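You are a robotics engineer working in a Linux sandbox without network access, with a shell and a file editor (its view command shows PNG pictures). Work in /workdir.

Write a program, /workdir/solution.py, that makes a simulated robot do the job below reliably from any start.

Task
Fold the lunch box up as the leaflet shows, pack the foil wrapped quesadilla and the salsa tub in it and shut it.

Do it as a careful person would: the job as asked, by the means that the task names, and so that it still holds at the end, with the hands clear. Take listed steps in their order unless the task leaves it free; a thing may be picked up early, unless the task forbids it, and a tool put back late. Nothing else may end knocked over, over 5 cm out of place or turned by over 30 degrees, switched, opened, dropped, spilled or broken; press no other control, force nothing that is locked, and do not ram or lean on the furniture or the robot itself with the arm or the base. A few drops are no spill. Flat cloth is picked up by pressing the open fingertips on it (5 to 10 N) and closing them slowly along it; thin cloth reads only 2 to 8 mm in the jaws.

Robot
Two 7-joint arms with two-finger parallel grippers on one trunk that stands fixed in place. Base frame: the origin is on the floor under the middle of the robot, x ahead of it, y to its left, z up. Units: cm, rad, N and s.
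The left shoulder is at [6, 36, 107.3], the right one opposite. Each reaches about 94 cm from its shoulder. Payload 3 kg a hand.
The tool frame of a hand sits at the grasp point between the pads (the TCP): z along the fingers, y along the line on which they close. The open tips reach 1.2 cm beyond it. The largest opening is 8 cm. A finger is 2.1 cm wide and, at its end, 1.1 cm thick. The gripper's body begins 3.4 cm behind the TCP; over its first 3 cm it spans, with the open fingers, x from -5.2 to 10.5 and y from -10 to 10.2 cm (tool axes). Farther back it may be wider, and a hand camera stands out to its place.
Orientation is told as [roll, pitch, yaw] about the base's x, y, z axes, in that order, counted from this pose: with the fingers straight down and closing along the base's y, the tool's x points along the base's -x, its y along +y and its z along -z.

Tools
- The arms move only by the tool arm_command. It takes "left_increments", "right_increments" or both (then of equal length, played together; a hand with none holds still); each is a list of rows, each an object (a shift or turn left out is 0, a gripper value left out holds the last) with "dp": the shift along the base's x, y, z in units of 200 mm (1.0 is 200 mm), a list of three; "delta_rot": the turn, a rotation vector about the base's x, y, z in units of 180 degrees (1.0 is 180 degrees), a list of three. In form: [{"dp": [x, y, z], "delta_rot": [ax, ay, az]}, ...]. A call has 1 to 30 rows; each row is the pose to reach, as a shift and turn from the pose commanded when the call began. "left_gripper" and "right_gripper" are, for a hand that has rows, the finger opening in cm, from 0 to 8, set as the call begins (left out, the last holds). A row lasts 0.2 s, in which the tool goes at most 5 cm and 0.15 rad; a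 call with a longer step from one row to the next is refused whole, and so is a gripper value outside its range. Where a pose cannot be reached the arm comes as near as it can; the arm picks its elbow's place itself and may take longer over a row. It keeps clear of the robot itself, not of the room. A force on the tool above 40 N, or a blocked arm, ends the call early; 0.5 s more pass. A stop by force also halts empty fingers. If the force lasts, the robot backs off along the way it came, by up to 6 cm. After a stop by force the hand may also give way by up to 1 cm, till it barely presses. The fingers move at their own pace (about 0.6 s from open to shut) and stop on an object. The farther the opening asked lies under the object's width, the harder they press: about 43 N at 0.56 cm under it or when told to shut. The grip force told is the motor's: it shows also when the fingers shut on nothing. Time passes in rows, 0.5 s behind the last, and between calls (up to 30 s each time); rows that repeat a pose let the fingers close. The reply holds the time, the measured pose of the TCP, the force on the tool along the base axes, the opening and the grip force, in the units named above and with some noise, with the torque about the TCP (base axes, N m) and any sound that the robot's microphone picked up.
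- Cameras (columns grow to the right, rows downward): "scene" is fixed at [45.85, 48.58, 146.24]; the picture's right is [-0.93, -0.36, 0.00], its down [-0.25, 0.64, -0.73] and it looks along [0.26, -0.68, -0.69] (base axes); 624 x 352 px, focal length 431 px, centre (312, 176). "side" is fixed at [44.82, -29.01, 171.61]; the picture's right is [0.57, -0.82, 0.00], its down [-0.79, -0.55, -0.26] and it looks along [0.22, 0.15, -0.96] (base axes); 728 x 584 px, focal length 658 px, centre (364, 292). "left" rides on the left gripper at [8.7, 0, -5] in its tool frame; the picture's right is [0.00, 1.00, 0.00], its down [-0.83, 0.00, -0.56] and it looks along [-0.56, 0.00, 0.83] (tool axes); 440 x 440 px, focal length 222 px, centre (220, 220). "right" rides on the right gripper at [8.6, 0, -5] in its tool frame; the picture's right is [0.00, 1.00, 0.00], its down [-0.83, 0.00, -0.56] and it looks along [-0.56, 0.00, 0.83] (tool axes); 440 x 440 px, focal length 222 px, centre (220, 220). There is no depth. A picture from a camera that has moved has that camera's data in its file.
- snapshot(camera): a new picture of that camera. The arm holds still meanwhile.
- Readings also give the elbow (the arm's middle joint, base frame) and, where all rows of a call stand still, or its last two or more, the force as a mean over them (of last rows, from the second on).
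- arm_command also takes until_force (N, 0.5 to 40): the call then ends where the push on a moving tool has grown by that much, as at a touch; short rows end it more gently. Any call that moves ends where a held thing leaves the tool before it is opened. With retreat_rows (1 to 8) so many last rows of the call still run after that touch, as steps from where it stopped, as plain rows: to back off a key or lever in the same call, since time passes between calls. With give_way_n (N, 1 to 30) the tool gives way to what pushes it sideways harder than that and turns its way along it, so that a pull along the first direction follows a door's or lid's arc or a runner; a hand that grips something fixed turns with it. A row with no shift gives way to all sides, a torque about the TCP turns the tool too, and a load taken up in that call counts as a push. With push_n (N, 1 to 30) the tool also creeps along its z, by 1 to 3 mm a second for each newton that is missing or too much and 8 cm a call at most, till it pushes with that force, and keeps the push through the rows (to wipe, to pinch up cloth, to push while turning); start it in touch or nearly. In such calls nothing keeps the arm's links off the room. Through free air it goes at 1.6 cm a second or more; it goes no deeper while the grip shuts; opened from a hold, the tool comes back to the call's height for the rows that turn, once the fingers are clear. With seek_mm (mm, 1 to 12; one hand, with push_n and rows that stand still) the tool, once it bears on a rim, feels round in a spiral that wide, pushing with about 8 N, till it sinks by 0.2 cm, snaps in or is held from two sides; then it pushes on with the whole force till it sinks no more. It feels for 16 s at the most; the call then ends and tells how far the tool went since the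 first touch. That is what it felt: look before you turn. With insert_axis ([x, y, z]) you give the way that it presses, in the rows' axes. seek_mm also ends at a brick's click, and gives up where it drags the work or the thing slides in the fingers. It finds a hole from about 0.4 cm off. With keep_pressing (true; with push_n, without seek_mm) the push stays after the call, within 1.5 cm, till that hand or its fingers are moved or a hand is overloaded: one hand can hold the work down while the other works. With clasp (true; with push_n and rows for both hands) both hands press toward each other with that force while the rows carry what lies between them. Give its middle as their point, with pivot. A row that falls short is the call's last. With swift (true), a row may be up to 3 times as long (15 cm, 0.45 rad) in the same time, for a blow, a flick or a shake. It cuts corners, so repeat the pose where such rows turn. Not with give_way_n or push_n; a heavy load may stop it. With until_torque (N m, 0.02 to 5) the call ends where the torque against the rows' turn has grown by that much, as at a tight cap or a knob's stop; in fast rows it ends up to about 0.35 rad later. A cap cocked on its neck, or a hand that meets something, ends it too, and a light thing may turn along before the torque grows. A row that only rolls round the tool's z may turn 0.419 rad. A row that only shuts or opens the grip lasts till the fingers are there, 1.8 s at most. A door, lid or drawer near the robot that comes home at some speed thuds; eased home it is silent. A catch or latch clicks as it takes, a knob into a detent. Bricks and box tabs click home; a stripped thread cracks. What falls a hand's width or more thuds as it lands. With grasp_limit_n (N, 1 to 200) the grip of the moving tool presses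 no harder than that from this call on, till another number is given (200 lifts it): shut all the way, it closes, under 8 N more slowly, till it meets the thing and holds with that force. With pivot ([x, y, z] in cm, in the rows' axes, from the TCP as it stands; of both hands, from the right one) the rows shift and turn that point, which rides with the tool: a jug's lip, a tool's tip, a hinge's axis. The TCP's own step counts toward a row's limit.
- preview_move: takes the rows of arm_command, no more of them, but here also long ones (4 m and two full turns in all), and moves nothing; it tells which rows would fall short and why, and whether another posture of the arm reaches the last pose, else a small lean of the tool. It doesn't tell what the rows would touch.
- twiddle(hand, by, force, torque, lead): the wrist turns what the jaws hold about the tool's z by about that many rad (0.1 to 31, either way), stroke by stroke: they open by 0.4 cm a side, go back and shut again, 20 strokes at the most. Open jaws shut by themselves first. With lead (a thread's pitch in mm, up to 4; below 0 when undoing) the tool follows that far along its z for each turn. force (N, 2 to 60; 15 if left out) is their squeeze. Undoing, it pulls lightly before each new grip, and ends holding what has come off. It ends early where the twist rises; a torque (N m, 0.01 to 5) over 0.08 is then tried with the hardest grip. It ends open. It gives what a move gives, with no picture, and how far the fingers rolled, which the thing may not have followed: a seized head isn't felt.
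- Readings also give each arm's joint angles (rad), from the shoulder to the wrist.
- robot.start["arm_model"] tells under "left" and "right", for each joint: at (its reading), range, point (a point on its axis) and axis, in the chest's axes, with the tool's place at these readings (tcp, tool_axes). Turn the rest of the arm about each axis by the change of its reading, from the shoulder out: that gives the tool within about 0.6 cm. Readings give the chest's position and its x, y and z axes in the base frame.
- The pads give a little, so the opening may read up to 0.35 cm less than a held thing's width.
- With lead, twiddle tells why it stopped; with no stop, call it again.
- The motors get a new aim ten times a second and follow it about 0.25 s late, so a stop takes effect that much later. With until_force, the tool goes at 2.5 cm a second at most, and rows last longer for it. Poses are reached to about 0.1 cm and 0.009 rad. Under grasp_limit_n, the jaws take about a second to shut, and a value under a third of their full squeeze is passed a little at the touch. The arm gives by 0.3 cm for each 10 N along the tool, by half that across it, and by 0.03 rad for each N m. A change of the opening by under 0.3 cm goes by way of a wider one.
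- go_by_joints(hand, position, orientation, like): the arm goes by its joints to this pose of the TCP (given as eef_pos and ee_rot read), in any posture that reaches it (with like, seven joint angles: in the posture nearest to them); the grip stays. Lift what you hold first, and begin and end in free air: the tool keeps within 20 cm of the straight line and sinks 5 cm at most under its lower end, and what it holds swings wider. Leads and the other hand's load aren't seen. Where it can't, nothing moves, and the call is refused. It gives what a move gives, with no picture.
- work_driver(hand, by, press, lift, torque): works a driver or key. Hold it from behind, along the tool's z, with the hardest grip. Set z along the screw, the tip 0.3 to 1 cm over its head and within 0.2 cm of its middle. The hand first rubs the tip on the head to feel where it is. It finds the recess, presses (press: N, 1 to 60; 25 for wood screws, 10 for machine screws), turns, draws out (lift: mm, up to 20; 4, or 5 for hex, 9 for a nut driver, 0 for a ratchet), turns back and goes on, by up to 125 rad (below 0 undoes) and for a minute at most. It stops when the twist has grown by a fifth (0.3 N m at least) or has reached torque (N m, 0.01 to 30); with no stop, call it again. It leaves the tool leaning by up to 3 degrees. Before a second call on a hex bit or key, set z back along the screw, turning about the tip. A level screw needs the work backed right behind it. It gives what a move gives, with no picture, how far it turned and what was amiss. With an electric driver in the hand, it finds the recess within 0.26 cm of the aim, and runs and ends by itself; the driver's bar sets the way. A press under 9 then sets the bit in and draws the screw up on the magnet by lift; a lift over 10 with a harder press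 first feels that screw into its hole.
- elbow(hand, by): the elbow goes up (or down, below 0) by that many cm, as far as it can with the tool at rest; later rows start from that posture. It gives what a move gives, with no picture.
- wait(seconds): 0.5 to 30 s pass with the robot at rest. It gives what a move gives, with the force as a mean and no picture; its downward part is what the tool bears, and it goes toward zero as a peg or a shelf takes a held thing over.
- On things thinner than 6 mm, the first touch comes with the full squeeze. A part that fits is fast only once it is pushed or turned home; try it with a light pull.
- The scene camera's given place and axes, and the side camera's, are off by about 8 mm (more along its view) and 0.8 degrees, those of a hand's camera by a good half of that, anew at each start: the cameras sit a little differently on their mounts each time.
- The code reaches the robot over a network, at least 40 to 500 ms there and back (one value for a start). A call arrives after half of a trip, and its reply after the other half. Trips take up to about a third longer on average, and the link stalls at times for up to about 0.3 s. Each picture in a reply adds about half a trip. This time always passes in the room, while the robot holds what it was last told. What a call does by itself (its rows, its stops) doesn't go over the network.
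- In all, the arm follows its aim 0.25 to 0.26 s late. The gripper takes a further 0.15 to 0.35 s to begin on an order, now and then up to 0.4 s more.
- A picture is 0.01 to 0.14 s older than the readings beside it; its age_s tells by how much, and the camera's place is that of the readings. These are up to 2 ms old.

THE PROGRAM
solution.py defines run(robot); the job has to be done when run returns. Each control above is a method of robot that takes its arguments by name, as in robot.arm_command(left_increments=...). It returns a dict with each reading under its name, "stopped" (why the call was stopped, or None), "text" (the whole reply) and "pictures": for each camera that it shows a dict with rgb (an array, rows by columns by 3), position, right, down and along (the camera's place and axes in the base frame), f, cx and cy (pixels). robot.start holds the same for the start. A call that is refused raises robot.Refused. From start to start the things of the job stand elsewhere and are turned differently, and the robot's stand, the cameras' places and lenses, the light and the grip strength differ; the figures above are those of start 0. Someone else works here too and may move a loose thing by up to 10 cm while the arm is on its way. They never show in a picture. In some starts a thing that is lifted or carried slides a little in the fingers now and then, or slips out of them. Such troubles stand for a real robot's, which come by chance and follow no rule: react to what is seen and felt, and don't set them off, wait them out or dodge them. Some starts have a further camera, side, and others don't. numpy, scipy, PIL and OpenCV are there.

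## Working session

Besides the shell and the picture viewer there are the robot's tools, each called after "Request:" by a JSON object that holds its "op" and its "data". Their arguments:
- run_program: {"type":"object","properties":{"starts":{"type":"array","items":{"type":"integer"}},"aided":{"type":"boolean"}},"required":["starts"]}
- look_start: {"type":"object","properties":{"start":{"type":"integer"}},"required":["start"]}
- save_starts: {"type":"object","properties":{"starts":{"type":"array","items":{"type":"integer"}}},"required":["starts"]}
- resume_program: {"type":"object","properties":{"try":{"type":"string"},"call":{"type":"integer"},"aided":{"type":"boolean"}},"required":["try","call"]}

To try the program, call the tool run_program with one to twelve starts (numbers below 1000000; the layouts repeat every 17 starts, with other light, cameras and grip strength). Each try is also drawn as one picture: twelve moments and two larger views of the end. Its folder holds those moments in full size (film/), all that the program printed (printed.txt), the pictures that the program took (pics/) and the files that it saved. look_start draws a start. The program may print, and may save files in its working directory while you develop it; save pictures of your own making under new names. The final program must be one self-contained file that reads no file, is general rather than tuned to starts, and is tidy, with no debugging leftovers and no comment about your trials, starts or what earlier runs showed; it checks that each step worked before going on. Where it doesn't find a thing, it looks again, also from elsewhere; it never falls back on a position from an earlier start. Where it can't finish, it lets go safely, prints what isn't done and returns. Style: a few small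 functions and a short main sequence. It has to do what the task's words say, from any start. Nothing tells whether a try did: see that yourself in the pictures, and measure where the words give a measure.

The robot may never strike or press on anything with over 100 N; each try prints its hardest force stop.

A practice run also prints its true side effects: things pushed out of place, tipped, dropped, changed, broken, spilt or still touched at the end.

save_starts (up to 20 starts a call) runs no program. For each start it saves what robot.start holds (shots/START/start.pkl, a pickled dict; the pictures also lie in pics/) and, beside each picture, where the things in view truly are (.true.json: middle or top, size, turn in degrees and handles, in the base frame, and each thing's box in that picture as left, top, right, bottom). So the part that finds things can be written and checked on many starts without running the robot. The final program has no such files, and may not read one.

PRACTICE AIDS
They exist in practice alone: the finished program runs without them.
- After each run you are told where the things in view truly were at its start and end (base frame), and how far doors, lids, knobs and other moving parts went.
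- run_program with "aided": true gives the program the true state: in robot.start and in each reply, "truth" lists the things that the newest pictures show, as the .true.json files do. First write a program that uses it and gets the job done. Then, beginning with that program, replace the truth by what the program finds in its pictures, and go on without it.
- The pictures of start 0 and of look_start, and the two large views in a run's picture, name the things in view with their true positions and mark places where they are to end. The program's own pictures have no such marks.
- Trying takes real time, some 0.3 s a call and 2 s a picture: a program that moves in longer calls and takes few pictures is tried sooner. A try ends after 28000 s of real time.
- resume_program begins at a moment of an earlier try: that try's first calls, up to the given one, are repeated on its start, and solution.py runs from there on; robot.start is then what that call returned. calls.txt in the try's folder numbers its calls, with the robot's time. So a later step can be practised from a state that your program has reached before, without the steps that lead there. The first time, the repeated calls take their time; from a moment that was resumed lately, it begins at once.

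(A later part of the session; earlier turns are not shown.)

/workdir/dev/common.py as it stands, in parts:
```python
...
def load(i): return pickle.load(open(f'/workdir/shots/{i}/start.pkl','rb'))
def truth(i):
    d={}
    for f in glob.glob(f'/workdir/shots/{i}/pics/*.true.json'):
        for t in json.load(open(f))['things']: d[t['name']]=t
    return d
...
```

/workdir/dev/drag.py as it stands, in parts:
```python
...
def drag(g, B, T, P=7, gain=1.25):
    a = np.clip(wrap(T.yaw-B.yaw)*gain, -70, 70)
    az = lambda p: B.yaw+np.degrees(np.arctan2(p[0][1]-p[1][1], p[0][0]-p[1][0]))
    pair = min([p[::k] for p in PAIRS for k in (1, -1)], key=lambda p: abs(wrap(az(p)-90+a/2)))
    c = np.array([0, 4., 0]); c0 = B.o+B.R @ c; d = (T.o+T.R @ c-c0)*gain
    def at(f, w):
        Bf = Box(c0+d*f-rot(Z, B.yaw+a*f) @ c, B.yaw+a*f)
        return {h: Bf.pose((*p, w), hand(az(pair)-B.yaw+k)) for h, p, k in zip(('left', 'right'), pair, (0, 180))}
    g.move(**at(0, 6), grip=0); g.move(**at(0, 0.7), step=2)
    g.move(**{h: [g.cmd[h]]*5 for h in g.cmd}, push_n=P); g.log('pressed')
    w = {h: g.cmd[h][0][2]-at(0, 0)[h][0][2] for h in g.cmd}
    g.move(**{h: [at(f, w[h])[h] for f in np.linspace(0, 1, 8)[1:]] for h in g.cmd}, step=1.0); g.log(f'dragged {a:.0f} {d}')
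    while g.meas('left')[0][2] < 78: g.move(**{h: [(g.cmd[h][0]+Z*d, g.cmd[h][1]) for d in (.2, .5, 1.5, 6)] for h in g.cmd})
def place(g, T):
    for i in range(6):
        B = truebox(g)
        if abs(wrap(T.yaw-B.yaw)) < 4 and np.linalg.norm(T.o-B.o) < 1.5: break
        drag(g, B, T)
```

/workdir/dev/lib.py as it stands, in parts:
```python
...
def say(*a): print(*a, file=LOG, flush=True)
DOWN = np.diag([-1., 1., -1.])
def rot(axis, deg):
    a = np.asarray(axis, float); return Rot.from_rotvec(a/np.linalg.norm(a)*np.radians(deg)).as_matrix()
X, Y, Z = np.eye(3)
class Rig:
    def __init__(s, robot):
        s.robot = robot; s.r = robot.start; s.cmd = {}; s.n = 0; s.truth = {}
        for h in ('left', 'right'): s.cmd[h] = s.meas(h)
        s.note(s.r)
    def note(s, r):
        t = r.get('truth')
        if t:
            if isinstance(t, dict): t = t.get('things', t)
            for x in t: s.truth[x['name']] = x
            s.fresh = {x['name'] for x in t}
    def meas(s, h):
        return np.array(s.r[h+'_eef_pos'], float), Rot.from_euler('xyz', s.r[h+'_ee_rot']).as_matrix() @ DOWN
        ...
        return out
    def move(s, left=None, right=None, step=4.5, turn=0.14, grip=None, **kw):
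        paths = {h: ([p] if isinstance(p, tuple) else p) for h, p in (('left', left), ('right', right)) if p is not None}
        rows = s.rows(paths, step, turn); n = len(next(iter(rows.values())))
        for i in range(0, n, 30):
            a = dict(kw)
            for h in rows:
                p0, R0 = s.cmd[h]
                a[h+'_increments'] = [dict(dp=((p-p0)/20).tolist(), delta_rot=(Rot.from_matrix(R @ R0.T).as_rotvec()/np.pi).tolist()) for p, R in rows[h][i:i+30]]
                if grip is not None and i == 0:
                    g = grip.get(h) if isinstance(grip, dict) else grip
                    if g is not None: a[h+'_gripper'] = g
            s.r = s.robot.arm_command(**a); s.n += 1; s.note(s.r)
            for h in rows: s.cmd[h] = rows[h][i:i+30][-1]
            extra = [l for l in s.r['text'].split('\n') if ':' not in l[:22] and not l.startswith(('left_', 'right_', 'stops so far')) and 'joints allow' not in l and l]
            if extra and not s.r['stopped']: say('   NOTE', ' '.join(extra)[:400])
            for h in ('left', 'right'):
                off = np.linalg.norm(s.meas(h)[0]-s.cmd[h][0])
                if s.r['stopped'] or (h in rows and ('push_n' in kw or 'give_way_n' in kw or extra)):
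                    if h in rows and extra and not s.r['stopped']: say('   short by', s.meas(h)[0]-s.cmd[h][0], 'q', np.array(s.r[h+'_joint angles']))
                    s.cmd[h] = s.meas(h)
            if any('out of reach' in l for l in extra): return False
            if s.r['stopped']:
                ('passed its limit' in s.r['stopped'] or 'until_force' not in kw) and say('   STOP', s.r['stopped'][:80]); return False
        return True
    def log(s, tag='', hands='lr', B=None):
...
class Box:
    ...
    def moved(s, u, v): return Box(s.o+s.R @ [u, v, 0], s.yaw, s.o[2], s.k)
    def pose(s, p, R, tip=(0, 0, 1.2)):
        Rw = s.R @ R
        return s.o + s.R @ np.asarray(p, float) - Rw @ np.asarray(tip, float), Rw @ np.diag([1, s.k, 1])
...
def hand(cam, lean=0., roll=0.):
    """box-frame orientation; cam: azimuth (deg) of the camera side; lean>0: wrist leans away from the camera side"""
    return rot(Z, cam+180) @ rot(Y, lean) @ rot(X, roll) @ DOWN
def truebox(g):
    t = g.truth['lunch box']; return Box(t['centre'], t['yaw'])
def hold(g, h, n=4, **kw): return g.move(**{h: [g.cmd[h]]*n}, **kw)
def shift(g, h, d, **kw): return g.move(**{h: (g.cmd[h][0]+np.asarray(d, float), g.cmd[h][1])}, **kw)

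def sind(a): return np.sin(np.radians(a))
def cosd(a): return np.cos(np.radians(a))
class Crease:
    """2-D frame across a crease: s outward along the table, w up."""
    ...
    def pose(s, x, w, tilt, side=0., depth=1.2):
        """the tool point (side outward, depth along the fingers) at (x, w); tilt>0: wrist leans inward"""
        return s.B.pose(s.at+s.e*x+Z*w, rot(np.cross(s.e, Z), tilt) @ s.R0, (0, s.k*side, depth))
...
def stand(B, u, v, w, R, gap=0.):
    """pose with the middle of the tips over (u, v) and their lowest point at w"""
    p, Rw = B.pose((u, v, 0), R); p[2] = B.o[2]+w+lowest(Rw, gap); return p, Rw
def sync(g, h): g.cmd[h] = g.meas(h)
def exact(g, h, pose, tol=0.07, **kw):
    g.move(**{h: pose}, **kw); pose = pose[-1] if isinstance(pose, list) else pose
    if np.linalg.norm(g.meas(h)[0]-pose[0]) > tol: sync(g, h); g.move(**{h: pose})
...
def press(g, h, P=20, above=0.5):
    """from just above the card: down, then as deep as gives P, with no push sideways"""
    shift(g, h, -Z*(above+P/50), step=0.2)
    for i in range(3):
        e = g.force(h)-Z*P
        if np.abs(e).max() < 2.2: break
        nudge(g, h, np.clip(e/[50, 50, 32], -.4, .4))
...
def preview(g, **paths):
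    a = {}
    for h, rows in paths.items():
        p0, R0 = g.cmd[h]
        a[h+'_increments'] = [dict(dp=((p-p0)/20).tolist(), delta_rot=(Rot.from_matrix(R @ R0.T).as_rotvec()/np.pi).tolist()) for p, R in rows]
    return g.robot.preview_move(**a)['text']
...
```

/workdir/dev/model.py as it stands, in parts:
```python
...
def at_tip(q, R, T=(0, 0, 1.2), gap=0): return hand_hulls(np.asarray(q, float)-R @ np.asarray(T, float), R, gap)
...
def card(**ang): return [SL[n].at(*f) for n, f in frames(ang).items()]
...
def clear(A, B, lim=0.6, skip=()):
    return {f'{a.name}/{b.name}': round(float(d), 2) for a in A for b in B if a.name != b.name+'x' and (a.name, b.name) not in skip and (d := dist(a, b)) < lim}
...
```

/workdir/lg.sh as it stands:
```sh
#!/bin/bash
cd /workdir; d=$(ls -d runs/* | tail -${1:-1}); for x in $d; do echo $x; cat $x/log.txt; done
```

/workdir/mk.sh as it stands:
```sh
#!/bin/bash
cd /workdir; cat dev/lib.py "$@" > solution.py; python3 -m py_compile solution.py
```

```bash
cd /workdir; python3 - <<'E'
import re
s=open('dev/lib.py').read()
s=s.replace("""            if any('out of reach' in l for l in extra): return False
            if s.r['stopped']:
                ('passed its limit' in s.r['stopped'] or 'until_force' not in kw) and say('   STOP', s.r['stopped'][:80]); return False
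""","""            bad = any('out of reach' in l for l in extra) or s.r['stopped']
            if s.r['stopped']: say('   STOP', s.r['stopped'][:160])
            if bad and not soft: s.log('HALT'); raise Halt
            if bad: return False
""").replace("grip=None, **kw):\n        paths","grip=None, soft=False, **kw):\n        paths").replace("class Rig:","class Halt(Exception): pass\nclass Rig:")
s+='''
def joints_to(g, h, pose):
    """by joints, in the everyday posture"""
    p, R = pose; sh = np.array([6, 36 if h == 'left' else -36]); az = np.arctan2(*(p[:2]-sh)[::-1])
    cam = np.arctan2(R[1, 0], R[0, 0]); q7 = (az-cam) % (2*np.pi)-np.pi
    g.r = g.robot.go_by_joints(hand=h, position=p.tolist(), orientation=Rot.from_matrix(R @ DOWN).as_euler('xyz').tolist(), like=[az, .1, 0, 2.2, 0, .9, q7])
    g.n += 1; g.note(g.r); sync(g, h); say('   J', h, np.array(g.r[h+'_joint angles']), 'like', az, q7, g.r['time_s'])
'''
open('dev/lib.py','w').write(s)
s=open('dev/drag.py').read()
s=s.replace("step=1.0); g.log","step=1.0, soft=True); g.log").replace("for h in g.cmd})\ndef place","for h in g.cmd}, soft=True)\ndef place").replace("; g.log('pressed')","")
open('dev/drag.py','w').write(s)
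E
python3 - <<'E'
import pickle,numpy as np
np.set_printoptions(precision=2,suppress=True,linewidth=200)
for st in (0,14):
    S=pickle.load(open(f'/workdir/shots/{st}/start.pkl','rb'))
    for h in('left','right'): print(st,h,S[h+'_eef_pos'],S[h+'_ee_rot'],S[h+'_joint angles'])
print(np.array(S['arm_model']['left']['range']).T,np.array(S['arm_model']['right']['range']).T)
print(S.keys())
E
cat > dev/s2.py <<'E'
def pad_path(C, L, gap, steps):
    """steps: (flap angle, outward roll, overlap, bite)"""
    out = []
    for a, ro, o, bite in steps:
        r = L-bite
        if a < 90-ro: x, w = r*cosd(a)+.15*sind(a)-o*sind(ro), .15+r*sind(a)-.15*cosd(a)-o*cosd(ro)
        else: x, w = (r-o)*cosd(a)+.15*sind(a), .15+(r-o)*sind(a)-.15*cosd(a)
        out.append(C.pose(x, w, -ro, gap/2))
    return out
def wall_grip(B, u, fold, depth=2.2, cam=180, lean=0.):
    """closed fingers on the front wall"""
    return B.pose(np.array([u, -5.27, .15])+(4.93-depth)*np.array([0, -cosd(fold), sind(fold)]), rot(X, 90-fold) @ hand(cam, lean))
def reseat(g, h, pose):
    g.move(**{h: [pose]*2}, grip=1.0); exact(g, h, pose); g.move(**{h: [pose]*2}, grip=0)
RO, G = 20, 6
def engage(g, B, v0, L, hold):
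    C = Crease(B, (-5.5, v0), (0, -1), 180); H = hand(0)
    g.move(right=stand(B, *hold, 4, H), left=C.pose(L+1.5, 4, -RO, G/2), grip={'left': G, 'right': 8})
    exact(g, 'right', stand(B, *hold, 0.8, H))
    exact(g, 'left', pad_path(C, L, G, [(0, RO, 1.2, -1.5), (0, RO, 1.2, -.6), (0, RO, 1.2, .4)]), step=0.5)
    press(g, 'right', 26); g.log('held', B=B)
    B = B.moved(0, .5); return B, Crease(B, (-5.5, v0), (0, -1), 180)
def crack_back(g):
    B, C = engage(g, truebox(g), 5.27, 15.47, (5.5, 12.5))
    g.move(left=pad_path(C, 15.47, G, [(a, RO, 1.2, min(a/12, 1)*.05) for a in (3, 7, 12, 18, 25, 32, 39, 45, 51, 57)]), step=1.0); g.log('up', B=B)
    g.move(left=pad_path(C, 15.47, G, [(a, RO, 1.2, -.4) for a in (45, 35, 25, 18)]+[(18, RO, 1.2, -2.5)]))
    shift(g, 'right', Z*1.6, step=.5); shift(g, 'right', Z*5); g.log('free', B=B)
def front_up(g, L=4.93):
    B, C = engage(g, truebox(g), -5.27, L, (5.5, -0.2))
    g.move(left=pad_path(C, L, G, [(a, RO, np.interp(a, (25, 60), (1.2, 2.2)), np.interp(a, (0, 12, 40), (0, .2, .1))) for a in (3, 7, 12, 18, 25, 32, 39, 46, 53, 60, 67)]), step=1.0); g.log('up', B=B)
    for gap in (4, 2, 0):
        g.move(left=pad_path(C, L, max(gap, .3), [(69, RO, 2.2, 0)]), grip=gap)
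    g.log('gripped', B=B)
E
python3 - <<'E'
import sys; sys.path.insert(0,'/workdir/dev')
from model import *
# holder options for the front fold once the back wall stands at 19 deg
for gap,v,cam in((8,-0.2,0),(5,1.3,0),(8,0,90),(8,2.5,90),(8,3,90),(8,3,270)):
  for fw in (60,70):
    H=hand(cam); A=at_tip((5.5 if cam==0 else 3,v,.3),H,gap=gap)
    print(gap,v,cam,fw,clear(A,card(BW=19,FW=fw),0.5,skip=[('f+','floor'),('f-','floor')]))
E
```

```text
0 left [48.26, 4.96, 103.42] [0.0, 0.0, 0.0] [0.564, -0.028, 0.07, 2.203, 0.002, 0.967, 0.632]
0 right [36.65, -31.77, 104.66] [0.0, 0.0, 0.0] [0.045, -0.759, 0.089, 2.812, 0.068, 1.089, 0.077]
14 left [40.76, 4.86, 106.45] [0.0, 0.0, 0.0] [-0.134, -0.344, 0.815, 2.339, 0.284, 1.061, 0.508]
14 right [44.84, -39.64, 102.44] [0.0, 0.0, 0.0] [-0.119, -0.426, 0.024, 2.637, 0.012, 0.93, -0.105]
[[-2.86 -1.73 -2.86  0.1  -2.86 -0.58 -3.65]
 [ 2.86  1.73  2.86  3.04  2.86  3.12  2.08]] [[-2.86 -1.73 -2.86  0.1  -2.86 -0.58 -3.65]
 [ 2.86  1.73  2.86  3.04  2.86  3.12  2.08]]
dict_keys(['stopped', 'text', 'time_s', 'left_eef_pos', 'left_ee_rot', 'left_contact_force', 'left_wrist_torque', 'left_finger_gap', 'left_grasp_force', 'left_joint angles', 'left_elbow', 'right_eef_pos', 'right_ee_rot', 'right_contact_force', 'right_wrist_torque', 'right_finger_gap', 'right_grasp_force', 'right_joint angles', 'right_elbow', 'chest position', 'chest axes', 'pictures', 'arm_model'])
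8 -0.2 0 60 {'f+/FW': -0.07, 'f-/BW': 0.3, 'body/FW': 0.33}
8 -0.2 0 70 {'f+/FW': -0.15, 'f-/BW': 0.3, 'body/FW': 0.06}
5 1.3 0 60 {'f-/BW': 0.3, 'body/FW': 0.32}
5 1.3 0 70 {'f-/BW': 0.3, 'body/FW': 0.06}
8 0 90 60 {'f+/ROW': 0.26}
8 0 90 70 {'f+/ROW': 0.26}
8 2.5 90 60 {'f+/ROW': 0.26}
8 2.5 90 70 {'f+/ROW': 0.26}
8 3 90 60 {'f+/ROW': 0.26}
8 3 90 70 {'f+/ROW': 0.26}
8 3 270 60 {'f-/ROW': 0.26}
8 3 270 70 {'f-/ROW': 0.26}
```

```bash
cd /workdir; cat > dev/s2.py <<'E'
def pad_path(C, L, gap, steps):
    """steps: (flap angle, outward roll, overlap, bite)"""
    out = []
    for a, ro, o, bite in steps:
        r = L-bite
        if a < 90-ro: x, w = r*cosd(a)+.15*sind(a)-o*sind(ro), .15+r*sind(a)-.15*cosd(a)-o*cosd(ro)
        else: x, w = (r-o)*cosd(a)+.15*sind(a), .15+(r-o)*sind(a)-.15*cosd(a)
        out.append(C.pose(x, w, -ro, gap/2))
    return out
def wall_grip(B, u, fold, tilt=0., depth=2.2, cam=180, lean=0.):
    """closed fingers on the front wall; the floor may be tipped up about the back crease"""
    c = np.array([u, 5.27-10.54*cosd(tilt), .15+10.54*sind(tilt)]); a = fold+tilt
    return B.pose(c+(4.93-depth)*np.array([0, -cosd(a), sind(a)]), rot(X, 90-a) @ hand(cam, lean))
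def reseat(g, h, pose):
    g.move(**{h: [pose]*2}, grip=1.0); exact(g, h, pose); g.move(**{h: [pose]*2}, grip=0)
def front_up(g, ro=20, G=6, L=4.93):
    B = truebox(g); C = Crease(B, (-5.5, -5.27), (0, -1), 180); H = hand(0)
    g.move(right=stand(B, 5.5, 5.8, 4, H), left=C.pose(L+1.5, 4, -ro, G/2), grip={'left': G, 'right': 8})
    exact(g, 'right', stand(B, 5.5, 5.8, 0.8, H))
    exact(g, 'left', pad_path(C, L, G, [(0, ro, 1.2, -1.5), (0, ro, 1.2, -.6), (0, ro, 1.2, .4)]), step=0.5)
    press(g, 'right', 26); g.log('held', B=B)
    B = B.moved(0, .5); C = Crease(B, (-5.5, -5.27), (0, -1), 180)
    g.move(left=pad_path(C, L, G, [(a, ro, np.interp(a, (25, 60), (1.2, 2.2)), np.interp(a, (0, 12, 40), (0, .2, .1))) for a in (3, 7, 12, 18, 25, 32, 39, 46, 53, 60, 67)]), step=1.0); g.log('up', B=B)
    for gap in (4, 2, 0):
        g.move(left=pad_path(C, L, max(gap, .3), [(69, ro, 2.2, 0)]), grip=gap)
    g.log('gripped', B=B); return B
def tip_floor(g, B):
    H = hand(0)
    shift(g, 'right', Z*1.6, step=.5); g.move(right=[stand(B, 5.5, 13.6, 1.5, H)], step=2)
    exact(g, 'right', stand(B, 5.5, 13.6, .38, H), step=.4)
    g.move(left=[wall_grip(B, -5.5, 69-t, t) for t in range(0, 66, 4)], step=1.5); g.log('tipped', B=B)
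    g.move(left=[wall_grip(B, -5.5, 69-t, t) for t in range(60, 19, -5)], step=1.5)
    g.move(right=[stand(B, 5.5, 13.6, 8, H), stand(B, 20, 13.6, 14, H)], left=[g.cmd['left'], wall_grip(B, -5.5, 69)])
    g.move(left=[wall_grip(B, -5.5, a) for a in (80, 90)]); reseat(g, 'left', wall_grip(B, -5.5, 90)); g.log('seated', B=B)
    g.move(left=[wall_grip(B, -5.5, a) for a in range(95, 126, 5)], step=1.5); g.log('swung', B=B)
    g.move(left=[wall_grip(B, -5.5, a) for a in range(112, 71, -8)])
def carry(g, h, d):
    p, R = g.cmd[h]; g.move(**{h: [(p+Z*.3, R), (p+d+Z*.3, R), (p+d, R)]}, step=2.5)
def let_go(g, h, up=6, gap=2.5):
    g.move(**{h: [g.cmd[h]]*2}, grip=gap); shift(g, h, -g.cmd[h][1][:, 2]*up)
def pin(g, h, B, P=20):
    H = hand(180, -8)
    g.move(**{h: stand(B, -17, 0, 8, H)}, grip=6); exact(g, h, stand(B, -17, 0, .8, H)); press(g, h, P)
def tip_arc(B, v0, k, u, steps, H):
    """closed fingertips over the crease at v0 whose flap lies toward k; steps: (angle, radius)"""
    return [B.pose((u, v0+k*(r*cosd(a)+.15*sind(a)), .15+r*sind(a)-.15*cosd(a)), H, (-k*np.sign(H[1, 0]), 0, 1.2)) for a, r in steps]
def lid_over(g, B):
    Hh = lambda a: hand(270, np.interp(a, (30, 85), (35, 5)))
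    def edge(a, o, back=0):
        H = Hh(a); return B.pose(np.array([2, 5.27+back+19.7*cosd(a), .15+19.7*sind(a)])+o*H[:, 2], H, (-np.sign(H[1, 0]), 0, 1.2))
    a0 = int(g.truth['lunch box back wall']['now'])
    g.move(right=[B.pose((10, 26, 18), Hh(60)), edge(a0, -6, 1), edge(a0, 0, 2.5), edge(a0, 3, 1.5)], grip=0)
    g.move(right=[edge(a, np.interp(a, (15, 85), (3.5, 2.5))) for a in range(a0, 56, 5)], step=2.5); g.log('lid 55', B=B)
    g.move(right=[edge(a, np.interp(a, (15, 85), (3.5, 2.5))) for a in range(60, 86, 5)], step=2.5); g.log('lid 85', B=B)
    rad = lambda a: np.interp(a, (115, 140), (17.2, 13)); H = Hh(90)
    g.move(right=tip_arc(B, 5.27, 1, 2, [(a, rad(a)) for a in range(90, 141, 5)], H), step=2.5); g.log('lid 140', B=B)
    g.move(right=tip_arc(B, 5.27, 1, 2, [(147, 12)], H), step=.5); g.log('lid 147', B=B)
    g.move(right=tip_arc(B, 5.27, 1, 2, [(a, rad(a)) for a in range(140, 69, -5)]+[(70, 23)], H), step=3); g.log('lid free', B=B)
E
cat > dev/e13.py <<'E'
def run(robot):
    g = Rig(robot)
    try:
        place(g, Box((32.2, -9), -90)); g.log('placed')
        B = front_up(g); tip_floor(g, B)
        carry(g, 'left', np.array([44, -8, 74])-B.o); let_go(g, 'left'); g.log('carried')
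        B = truebox(g); pin(g, 'left', B); g.log('pinned', B=B)
        lid_over(g, B)
    except Halt: pass
E
./mk.sh dev/drag.py dev/s2.py dev/e13.py
```

```text
(no output)
```

Request:
{"op": "run_program", "data": {"starts": [14], "aided": true}}

```text
start 14: the program ran to its end; ended at 45 s after 23 calls; force stops 0; side effects: lunch front is still touched; lunch back is still touched; picture: runs/042_start14/film.png
truly, at the start (base frame, cm): lunch box middle [46.8, -7.0, 74.1], turned -74.0 degrees; foil wrapped quesadilla middle [40.9, -37.6, 74.8], turned -6.0 degrees; lunch box inside top [47.2, -6.9, 74.3], turned -74.0 degrees; salsa tub middle [51.3, -33.1, 75.0], turned -116.0 degrees; lunch box left wall top middle [43.0, 6.3, 74.1], turned to 0.0 degrees (shut 90.0, open 0.0); lunch box left outer wall middle [43.8, 3.5, 74.1], turned to -0.0 degrees (shut 90.0, open 0.0); lunch box left inner wall middle [42.2, 9.0, 74.1], turned to 0.0 degrees (shut 90.0, open 0.0); lunch box left front ear middle [36.6, 0.8, 74.1], turned to -0.0 degrees (shut 90.0, open 0.0); lunch box right inner wall middle [51.4, -22.9, 74.1], turned to 0.0 degrees (shut 90.0, open 0.0); lunch box left back ear middle [51.3, 5.0, 74.1], turned to 0.0 degrees (shut 90.0, open 0.0); lunch box right wall top middle [50.7, -20.2, 74.1], turned to 0.0 degrees (shut 90.0, open 0.0); lunch box right front ear middle [42.3, -19.0, 74.1], turned to -0.0 degrees (shut 90.0, open 0.0); lunch box front wall middle [39.4, -9.1, 74.1], turned to 0.0 degrees (shut 90.0, open 0.0); green lid middle [41.8, 21.2, 75.2], turned 90.0 degrees; lunch box right outer wall middle [49.9, -17.4, 74.1], turned to -0.0 degrees (shut 90.0, open 0.0); lunch box back wall middle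 [54.3, -4.8, 74.1], turned to -0.0 degrees (shut 90.0, open 0.0)
truly, at the end (base frame, cm): lunch box middle [32.5, -9.7, 76.0], turned -91.0 degrees; foil wrapped quesadilla middle [40.9, -37.6, 74.8], turned -6.0 degrees; lunch box inside top [33.0, -9.7, 76.1], turned -91.0 degrees; salsa tub middle [51.3, -33.1, 75.0], turned -116.0 degrees; lunch box right lid wing middle [47.7, -19.0, 74.1], turned to 0.1 degrees (shut 90.0, open 0.0); lunch box left front ear middle [26.8, 0.7, 79.6], turned to 0.0 degrees (shut 90.0, open 0.0); lunch box front wall middle [26.5, -9.6, 79.7], turned to 54.3 degrees (shut 90.0, open 0.0); lunch box lid middle [47.8, -10.0, 74.2], turned to 6.2 degrees (shut 90.0, open 0.0); lunch box right back ear middle [39.8, -20.1, 74.4], turned to 0.1 degrees (shut 90.0, open 0.0); lunch box back wall middle [40.2, -9.9, 74.4], turned to 8.2 degrees (shut 90.0, open 0.0); lunch box left outer wall middle [32.8, 1.2, 76.0], turned to 0.1 degrees (shut 90.0, open 0.0); lunch box tuck flap middle [55.1, -10.2, 74.2], turned to 0.0 degrees (shut 90.0, open 0.0); lunch box left wall top middle [32.8, 4.1, 76.1], turned to 0.2 degrees (shut 90.0, open 0.0); lunch box left inner wall middle [32.9, 6.9, 76.1], turned to 0.0 degrees (shut 90.0, open 0.0); lunch box right outer wall middle [32.3, -20.6, 76.0], turned to 0.0 degrees (shut 90.0, open 0.0); lunch box left lid wing middle [48.1, -1.0, 74.2], turned to 0.1 degrees (shut 90.0, open 0.0)
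truly, parts that move: lunch box left wall top turns from 90 (shut) to 0 (open) degrees: 0 at the start, 0 to 0.2 on the way, 0.2 at the end; lunch box left outer wall turns from 90 (shut) to 0 (open) degrees: -0 at the start, -0 to 0.1 on the way, 0.1 at the end; lunch box left inner wall turns from 90 (shut) to 0 (open) degrees: 0 at the start, 0 to 0 on the way, 0 at the end; lunch box left front ear turns from 90 (shut) to 0 (open) degrees: -0 at the start, -0 to -0 on the way, 0 at the end; lunch box right inner wall turns from 90 (shut) to 0 (open) degrees: 0 at the start, 0 to 0 on the way, -0 at the end; lunch box left back ear turns from 90 (shut) to 0 (open) degrees: 0 at the start, 0 to 0 on the way, -0 at the end; lunch box right wall top turns from 90 (shut) to 0 (open) degrees: 0 at the start, 0 to 0.4 on the way, 0.4 at the end; lunch box right front ear turns from 90 (shut) to 0 (open) degrees: -0 at the start, -0 to -0 on the way, 0 at the end
```

```bash
cd /workdir; ./lg.sh
```

```text
runs/042_start14
[4] dragged -20 [-18.06  -3.88   0.  ]: l[36.92 0.25 75.49] F[4.5 2.6 10.7] g0.00 r[35.46 -20.32 75.48] F[1.2 -1.7 9.6] g0.00 |  @31.6,-9.8,-91
[5] placed: l[36.89 0.27 81.11] F[-0.1 0.3 0.4] g0.00 e[0.09 0.01 -0.38] 0.4d r[35.39 -20.33 81.18] F[-0.5 0.3 0.2] g0.00 e[0.03 -0.04 -0.31] 0.2d |  @31.5,-9.8,-91
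[14] held: l[-5.49 -6.93 1.05] F[-0.1 1.1 0.3] g5.99 r[5.41 5.78 1.49] F[-1.5 -1.3 24.5] g7.99 e[-0.21 0.14 0.99] 0.3d |  @32.1,-9.9,-91
[15] up: l[-5.42 -4.24 4.61] F[-1.1 -4.9 1.1] g6.05 r[5.47 5.47 1.47] F[2.1 4.2 24.4] g7.99 e[-0.15 0.33 0.97] 0.8d | FW=60 @32.4,-9.9,-92
[18] gripped: l[-5.41 -6.46 4.01] F[2.1 2.8 2.4] g0.28 e[0.09 0.24 0.20] 0.9d r[5.44 5.42 1.47] F[1.7 3.0 24.3] g7.98 e[-0.18 0.28 0.97] 0.3d | FW=67 @32.3,-9.9,-92
   NOTE left hand out of reach, approached as far as the arm can: row 7 (row 7: the arm would meet the other arm; short by 0.9 cm and 0.0 rad)
   short by [-5.27  0.07 -6.07] q [ 1.33  0.27 -0.24  2.54 -1.03  0.3   0.51]
[23] HALT: l[26.07 -4.23 81.22] F[-1.1 0.9 -0.5] g0.26 r[45.60 -15.68 75.69] F[0.9 -0.5 2.4] g7.96 e[0.10 -0.13 0.11] 0.3d | BW=8 FW=54 LID=6 @32.5,-9.7,-91 tilt14
```

```bash
cd /workdir; tail -3 runs/042_start14/calls.txt | cut -c1-300; ls runs/042_start14/film; python3 - <<'E'
import pickle,numpy as np
np.set_printoptions(precision=2,suppress=True,linewidth=200)
S=pickle.load(open('/workdir/shots/14/start.pkl','rb')); m=S['arm_model']['left']
for k in m: print(k,np.array(m[k]).round(2).tolist())
E
```

```text
21 42.4 s arm_command
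22 43.2 s arm_command
23 45.3 s arm_command
00_0s.png
01_7s.png
02_13s.png
03_13s.png
04_18s.png
05_23s.png
06_29s.png
07_34s.png
08_40s.png
09_40s.png
10_45s.png
11_45s.png
at [-0.13, -0.34, 0.81, 2.34, 0.28, 1.06, 0.51]
range [[-2.86, 2.86], [-1.73, 1.73], [-2.86, 2.86], [0.1, 3.04], [-2.86, 2.86], [-0.58, 3.12], [-3.65, 2.08]]
point [[6.0, 36.0, 0.0], [6.0, 36.0, 0.0], [-4.55, 34.57, 29.75], [1.54, 29.34, 31.66], [33.08, 9.13, 19.85], [33.08, 9.13, 19.85], [40.77, 4.85, 9.15]]
axis [[0.0, 0.0, -1.0], [-0.13, 0.99, 0.0], [0.33, 0.05, -0.94], [0.59, 0.77, 0.24], [-0.76, 0.42, 0.49], [0.49, 0.87, 0.0], [0.0, 0.0, 1.0]]Traceback (most recent call last):
  File "<stdin>", line 4, in <module>
numpy._core._exceptions._UFuncOutputCastingError: Cannot cast ufunc 'multiply' output from dtype('float64') to dtype('bool') with casting rule 'same_kind'
```

View /workdir/runs/042_start14/film.png

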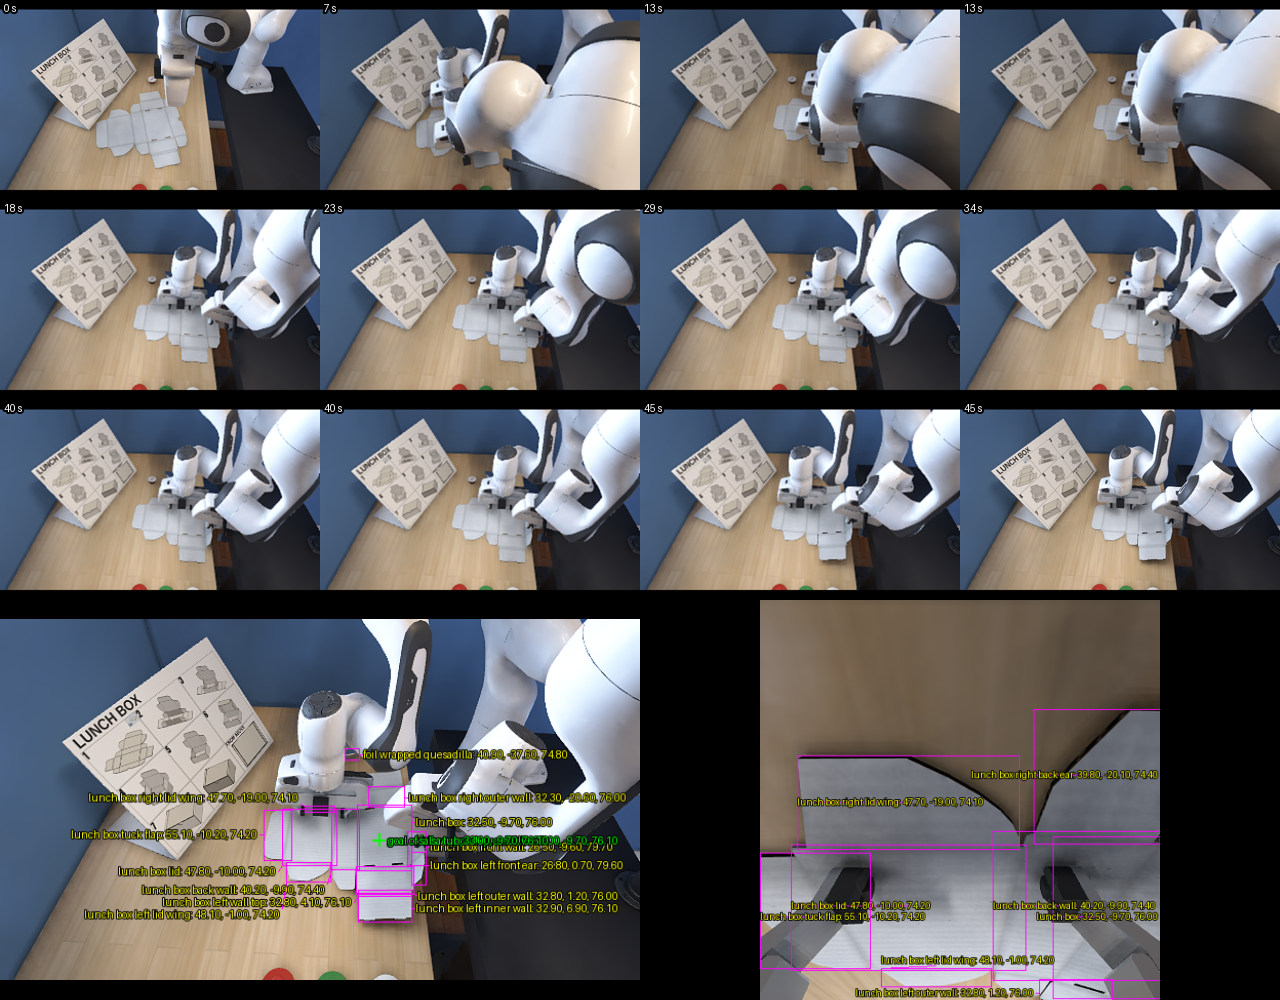

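```bash
cd /workdir; cat >> dev/lib.py <<'E'
def margin(g, h, pose, d):
    """how far this pose can be shifted along d before the robot objects"""
    rows = [(pose[0]+np.asarray(d, float)*k, pose[1]) for k in range(0, 12)]
    t = preview(g, **{h: rows}); i = t.find('row'); say('   margin', t[i:i+130].replace('\n', ' ') if 'short' in t else 'all ok')
E
python3 - <<'E'
s=open('/workdir/dev/s2.py').read()
s=s.replace("""    H = hand(0)
    shift(g, 'right', Z*1.6, step=.5); g.move(right=[stand(B, 5.5, 13.6, 1.5, H)], step=2)
    exact(g, 'right', stand(B, 5.5, 13.6, .38, H), step=.4)
""","""    H = hand(0, -20)
    shift(g, 'right', Z*1.6, step=.5); g.move(right=[stand(B, 5.5, 13.6, 1.5, H)], step=2)
    exact(g, 'right', stand(B, 5.5, 13.6, .3, H), step=.4)
    for t in (20, 40, 64): margin(g, 'left', wall_grip(B, -5.5, 69-t, t), -Y)
""")
open('/workdir/dev/s2.py','w').write(s)
E
cat > dev/e13.py <<'E'
def run(robot):
    g = Rig(robot)
    try:
        B = Box((31.5, -9.8), -91).moved(0, .5); g.cmd['left'] = wall_grip(B, -5.5, 69); tip_floor(g, B)
        carry(g, 'left', np.array([44, -8, 74])-B.o); let_go(g, 'left'); g.log('carried')
        B = truebox(g); pin(g, 'left', B); g.log('pinned', B=B)
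        lid_over(g, B)
    except Halt: pass
E
./mk.sh dev/drag.py dev/s2.py dev/e13.py
```

```text
(no output)
```

Request:
{"op": "resume_program", "data": {"try": "042_start14", "call": 18, "aided": true}}

```text
start 14: the program ran to its end; ended at 53 s after 10 calls; force stops 0; side effects: lunch front is still touched; picture: runs/043_start14/film.png
truly, at the start (base frame, cm): lunch box middle [46.8, -7.0, 74.1], turned -74.0 degrees; foil wrapped quesadilla middle [40.9, -37.6, 74.8], turned -6.0 degrees; lunch box inside top [47.2, -6.9, 74.3], turned -74.0 degrees; salsa tub middle [51.3, -33.1, 75.0], turned -116.0 degrees; lunch box left wall top middle [43.0, 6.3, 74.1], turned to 0.0 degrees (shut 90.0, open 0.0); lunch box left outer wall middle [43.8, 3.5, 74.1], turned to -0.0 degrees (shut 90.0, open 0.0); lunch box left inner wall middle [42.2, 9.0, 74.1], turned to 0.0 degrees (shut 90.0, open 0.0); lunch box left front ear middle [36.6, 0.8, 74.1], turned to -0.0 degrees (shut 90.0, open 0.0); lunch box right inner wall middle [51.4, -22.9, 74.1], turned to 0.0 degrees (shut 90.0, open 0.0); lunch box left back ear middle [51.3, 5.0, 74.1], turned to 0.0 degrees (shut 90.0, open 0.0); lunch box right wall top middle [50.7, -20.2, 74.1], turned to 0.0 degrees (shut 90.0, open 0.0); lunch box right front ear middle [42.3, -19.0, 74.1], turned to -0.0 degrees (shut 90.0, open 0.0); lunch box front wall middle [39.4, -9.1, 74.1], turned to 0.0 degrees (shut 90.0, open 0.0); green lid middle [41.8, 21.2, 75.2], turned 90.0 degrees; lunch box right outer wall middle [49.9, -17.4, 74.1], turned to -0.0 degrees (shut 90.0, open 0.0); lunch box back wall middle [54.3, -4.8, 74.1], turned to -0.0 degrees (shut 90.0, open 0.0)
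truly, at the end (base frame, cm): lunch box middle [32.3, -9.4, 74.5], turned -91.0 degrees; foil wrapped quesadilla middle [40.9, -37.6, 74.8], turned -6.0 degrees; lunch box inside top [32.7, -9.4, 74.7], turned -91.0 degrees; salsa tub middle [51.3, -33.1, 75.0], turned -116.0 degrees; lunch box front wall middle [26.1, -9.3, 77.3], turned to 64.4 degrees (shut 90.0, open 0.0); lunch box left front ear middle [26.4, 1.0, 77.1], turned to 0.0 degrees (shut 90.0, open 0.0); lunch box left outer wall middle [32.5, 1.5, 74.5], turned to 0.7 degrees (shut 90.0, open 0.0); lunch box left wall top middle [32.6, 4.4, 74.6], turned to 0.2 degrees (shut 90.0, open 0.0); lunch box right lid wing middle [47.2, -18.8, 76.9], turned to 0.9 degrees (shut 90.0, open 0.0); lunch box left inner wall middle [32.7, 7.2, 74.6], turned to -0.0 degrees (shut 90.0, open 0.0); lunch box right back ear middle [39.6, -19.9, 74.8], turned to 0.2 degrees (shut 90.0, open 0.0); lunch box right front ear middle [25.9, -19.5, 77.2], turned to 0.0 degrees (shut 90.0, open 0.0); lunch box back wall middle [40.0, -9.6, 74.8], turned to 19.0 degrees (shut 90.0, open 0.0); lunch box left back ear middle [40.1, 0.7, 74.8], turned to 0.6 degrees (shut 90.0, open 0.0); lunch box right outer wall middle [32.0, -20.3, 74.6], turned to 0.7 degrees (shut 90.0, open 0.0); lunch box right inner wall middle [31.9, -26.0, 74.7], turned to -0.0 degrees (shut 90.0, open 0.0)
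truly, parts that move: lunch box left wall top turns from 90 (shut) to 0 (open) degrees: 0 at the start, 0 to 0.2 on the way, 0.2 at the end; lunch box left outer wall turns from 90 (shut) to 0 (open) degrees: -0 at the start, -0 to 0.7 on the way, 0.7 at the end; lunch box left inner wall turns from 90 (shut) to 0 (open) degrees: 0 at the start, 0 to 0 on the way, -0 at the end; lunch box left front ear turns from 90 (shut) to 0 (open) degrees: -0 at the start, -0 to 0.1 on the way, 0 at the end; lunch box right inner wall turns from 90 (shut) to 0 (open) degrees: 0 at the start, 0 to 0 on the way, -0 at the end; lunch box left back ear turns from 90 (shut) to 0 (open) degrees: 0 at the start, 0 to 0.6 on the way, 0.6 at the end; lunch box right wall top turns from 90 (shut) to 0 (open) degrees: 0 at the start, 0 to 0.4 on the way, 0.4 at the end; lunch box right front ear turns from 90 (shut) to 0 (open) degrees: -0 at the start, -0 to -0 on the way, 0 at the end
```

```bash
cd /workdir; ./lg.sh
```

```text
runs/043_start14
   margin row 7, 8, 9, 10, 11, 12 (row 7: the arm would meet the other arm; short by 0.9 cm and 0.0 rad; no clear posture reaches the last p
   margin row 5, 6, 7, 8, 9, 10, 11, 12 (row 5: the arm would meet the other arm; short by 1.3 cm and 0.0 rad; no clear posture reaches the 
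   margin row 4, 5, 6, 7, 8, 9, 10, 11, 12 (row 4: the arm would meet the other arm; short by 1.2 cm and 0.0 rad; no clear posture reaches t
[5] tipped: l[-5.35 -0.86 13.26] F[0.1 -4.1 0.4] g0.25 e[0.15 -0.10 -0.03] 1.6d r[5.99 13.37 1.72] F[0.8 -11.2 29.7] g8.00 e[0.08 -0.23 -0.02] 0.5d | BW=59 FW=12 LOW=1 LID=1 RLW=1 @35.0,-9.5,-92 tilt60
   STOP stopped in row 6 (right hand): the arm was blocked; the commanded pose is now the measured one
[7] HALT: l[25.62 -4.37 78.78] F[-0.3 -1.6 1.1] g0.25 r[45.08 -26.44 87.01] F[-0.7 0.2 0.1] g7.97 | BW=19 FW=64 LBE=1 LOW=1 RLW=1 ROW=1 @32.3,-9.4,-91 tilt4
```

```bash
cd /workdir; ls runs/043_start14/film; cat runs/043_start14/calls.txt | tail -4; python3 -c "
import cv2,glob,numpy as np
f=sorted(glob.glob('runs/043_start14/film/*.png'))
im=[cv2.imread(x) for x in f[-4:]]
print(im[0].shape)
cv2.imwrite('/tmp/a.png',np.vstack([np.hstack(im[:2]),np.hstack(im[2:])]))"
```

```text
00_0s.png
01_6s.png
02_13s.png
03_18s.png
04_23s.png
05_29s.png
06_29s.png
07_34s.png
08_40s.png
09_47s.png
10_53s.png
11_53s.png
25 43.2 s preview_move
26 47.2 s arm_command
27 49.7 s arm_command
28 52.4 s arm_command
(400, 640, 3)
```

View /tmp/a.png

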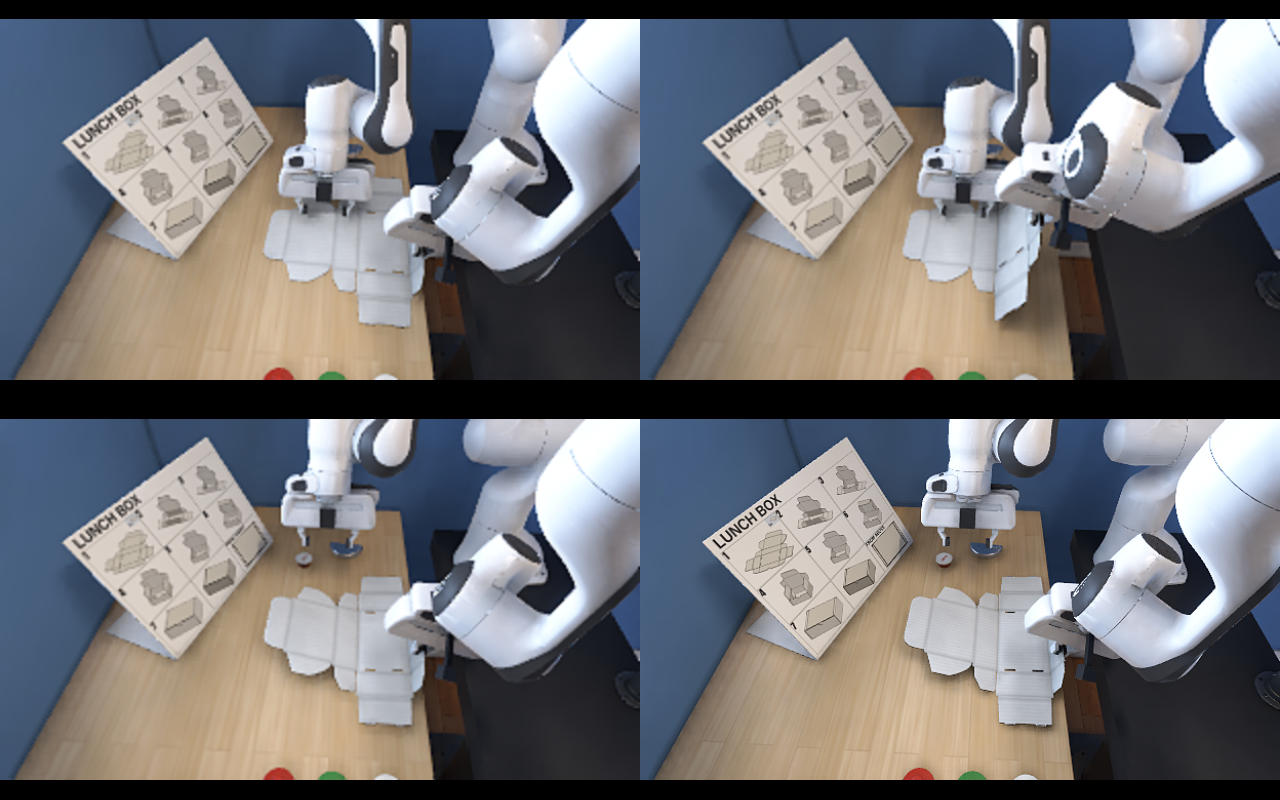

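```bash
cd /workdir; cat > dev/q.py <<'E'
def run(robot):
    r = robot.start; say(r['text'])
E
./mk.sh dev/q.py
```

```text
(no output)
```

Request:
{"op": "resume_program", "data": {"try": "043_start14", "call": 28}}

```text
start 14: the program ran to its end; ended at 52 s after 0 calls; force stops 0; side effects: lunch front is still touched; picture: runs/044_start14/film.png
truly, at the start (base frame, cm): lunch box middle [46.8, -7.0, 74.1], turned -74.0 degrees; foil wrapped quesadilla middle [40.9, -37.6, 74.8], turned -6.0 degrees; lunch box inside top [47.2, -6.9, 74.3], turned -74.0 degrees; salsa tub middle [51.3, -33.1, 75.0], turned -116.0 degrees; lunch box left wall top middle [43.0, 6.3, 74.1], turned to 0.0 degrees (shut 90.0, open 0.0); lunch box left outer wall middle [43.8, 3.5, 74.1], turned to -0.0 degrees (shut 90.0, open 0.0); lunch box left inner wall middle [42.2, 9.0, 74.1], turned to 0.0 degrees (shut 90.0, open 0.0); lunch box left front ear middle [36.6, 0.8, 74.1], turned to -0.0 degrees (shut 90.0, open 0.0); lunch box right inner wall middle [51.4, -22.9, 74.1], turned to 0.0 degrees (shut 90.0, open 0.0); lunch box left back ear middle [51.3, 5.0, 74.1], turned to 0.0 degrees (shut 90.0, open 0.0); lunch box right wall top middle [50.7, -20.2, 74.1], turned to 0.0 degrees (shut 90.0, open 0.0); lunch box right front ear middle [42.3, -19.0, 74.1], turned to -0.0 degrees (shut 90.0, open 0.0); lunch box front wall middle [39.4, -9.1, 74.1], turned to 0.0 degrees (shut 90.0, open 0.0); green lid middle [41.8, 21.2, 75.2], turned 90.0 degrees; lunch box right outer wall middle [49.9, -17.4, 74.1], turned to -0.0 degrees (shut 90.0, open 0.0); lunch box back wall middle [54.3, -4.8, 74.1], turned to -0.0 degrees (shut 90.0, open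 0.0)
truly, at the end (base frame, cm): lunch box middle [32.4, -9.3, 74.6], turned -91.0 degrees; foil wrapped quesadilla middle [40.9, -37.6, 74.8], turned -6.0 degrees; lunch box inside top [32.8, -9.3, 74.7], turned -91.0 degrees; salsa tub middle [51.3, -33.1, 75.0], turned -116.0 degrees; lunch box front wall middle [26.2, -9.2, 77.4], turned to 64.0 degrees (shut 90.0, open 0.0); lunch box left front ear middle [26.5, 1.1, 77.3], turned to 0.0 degrees (shut 90.0, open 0.0); lunch box left outer wall middle [32.6, 1.6, 74.6], turned to 0.7 degrees (shut 90.0, open 0.0); lunch box left wall top middle [32.7, 4.5, 74.6], turned to 0.2 degrees (shut 90.0, open 0.0); lunch box right lid wing middle [47.4, -18.7, 76.7], turned to 0.9 degrees (shut 90.0, open 0.0); lunch box left inner wall middle [32.7, 7.3, 74.7], turned to -0.0 degrees (shut 90.0, open 0.0); lunch box right back ear middle [39.7, -19.7, 74.8], turned to 0.2 degrees (shut 90.0, open 0.0); lunch box right front ear middle [26.0, -19.4, 77.3], turned to 0.0 degrees (shut 90.0, open 0.0); lunch box back wall middle [40.1, -9.5, 74.8], turned to 18.9 degrees (shut 90.0, open 0.0); lunch box left back ear middle [40.2, 0.8, 74.8], turned to 0.6 degrees (shut 90.0, open 0.0); lunch box right outer wall middle [32.1, -20.2, 74.6], turned to 0.8 degrees (shut 90.0, open 0.0); lunch box right inner wall middle [32.0, -25.9, 74.7], turned to -0.0 degrees (shut 90.0, open 0.0)
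truly, parts that move: lunch box left wall top turns from 90 (shut) to 0 (open) degrees: 0 at the start, 0 to 0.2 on the way, 0.2 at the end; lunch box left outer wall turns from 90 (shut) to 0 (open) degrees: -0 at the start, -0 to 0.7 on the way, 0.7 at the end; lunch box left inner wall turns from 90 (shut) to 0 (open) degrees: 0 at the start, 0 to 0 on the way, -0 at the end; lunch box left front ear turns from 90 (shut) to 0 (open) degrees: -0 at the start, -0 to -0 on the way, 0 at the end; lunch box right inner wall turns from 90 (shut) to 0 (open) degrees: 0 at the start, 0 to 0 on the way, -0 at the end; lunch box left back ear turns from 90 (shut) to 0 (open) degrees: 0 at the start, 0 to 0.6 on the way, 0.6 at the end; lunch box right wall top turns from 90 (shut) to 0 (open) degrees: 0 at the start, 0 to 0.4 on the way, 0.4 at the end; lunch box right front ear turns from 90 (shut) to 0 (open) degrees: -0 at the start, -0 to -0 on the way, 0 at the end
```

```bash
cd /workdir; ./lg.sh; cat runs/043_start14/printed.txt | head
```

```text
runs/044_start14
time_s: 52.2
left_eef_pos: [25.72, -4.24, 78.9]
left_ee_rot: [0.356, 0.004, -1.59]
left_contact_force: [0.6, -0.5, -0.2]
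left_wrist_torque: [0.09, -0.17, 0.02]
left_finger_gap: 0.24
left_grasp_force: 37.2
left_joint angles: [1.44, 0.354, -0.342, 2.524, -1.037, 0.236, 0.545]
left_elbow: [11.01, 18.15, 134.18]
right_eef_pos: [45.21, -25.87, 86.81]
right_ee_rot: [-0.003, -0.346, 1.559]
right_contact_force: [1.3, -0.2, -0.1]
right_wrist_torque: [-0.01, 0.02, -0.03]
right_finger_gap: 7.99
right_grasp_force: 0.0
right_joint angles: [-1.457, 0.391, 1.501, 2.752, -0.134, 0.342, -1.396]
right_elbow: [15.37, -47.75, 136.08]
left joints allow a turn about the tool's z of: [4.363, -3.142]
right joints allow a turn about the tool's z of: [4.363, -2.967]
the right forearm leant on something, up to 49 N
chest position: [0.03, -0.03, 107.31]
chest axes: [[1.0, 0.0, -0.0001], [0.0, 1.0, 0.0002], [0.0001, -0.0002, 1.0]]
hardest press of base, trunk or arm so far: 38 N
stops so far: 1
stopped in row 6 (right hand): the arm was blocked; the commanded pose is now the measured one
```

```bash
cd /workdir
cat > dev/q.py <<'E'
def run(robot):
    g = Rig(robot); D = []; B = Box((44, -8), -90)
    def rec(tag): D.append((tag, {h: (np.array(g.r[h+'_joint angles']), g.meas(h), g.cmd[h], np.array(g.r[h+'_elbow'])) for h in g.cmd}))
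    rec('start')
    def go(h, pose, n):
        rows = g.rows({h: [pose]})[h]
        for i in range(0, len(rows), n): g.move(**{h: rows[i:i+n]}, soft=True); rec(h)
    try:
        go('left', B.pose((-35, 0, 25), hand(180)), 3)
        for p, H in (((5, 5, 12), hand(0)), ((5, 5, 12), hand(0, 20)), ((5, 5, 12), hand(0, 0, 20)), ((5, 5, 12), hand(270, 10, 0)), ((0, -12, 12), hand(270, 10, 0)), ((5, 5, 12), hand(270, 5, 15))):
            go('right', B.pose(p, H), 2)
        for i in range(2): hold(g, 'right', 10); rec('hold')
        g.r = robot.elbow(hand='right', by=20); rec('elbow'); say(g.r['text'][-400:])
        hold(g, 'right', 10); rec('hold')
        go('right', B.pose((5, 8, 12), hand(290, 5, 15)), 2)
        joints_to(g, 'right', B.pose((8, 0, 16), hand(0))); rec('joints'); say(g.r['text'][-400:])
        go('right', B.pose((5, 8, 12), hand(290, 5, 15)), 30)
        go('right', B.pose((20, 0, 25), hand(0)), 30)
        for p, H in (((-5, -5, 12), hand(180)), ((-5, -5, 12), hand(180, -25)), ((-5, -5, 12), hand(270, 5, -20)), ((-17, 0, 12), hand(180, 0, 0))):
            go('left', B.pose(p, H), 3)
    finally:
        pickle.dump((D, robot.start['arm_model'], robot.start['chest position']), open('D.pkl', 'wb'))
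E
./mk.sh dev/q.py
```

```text
(no output)
```

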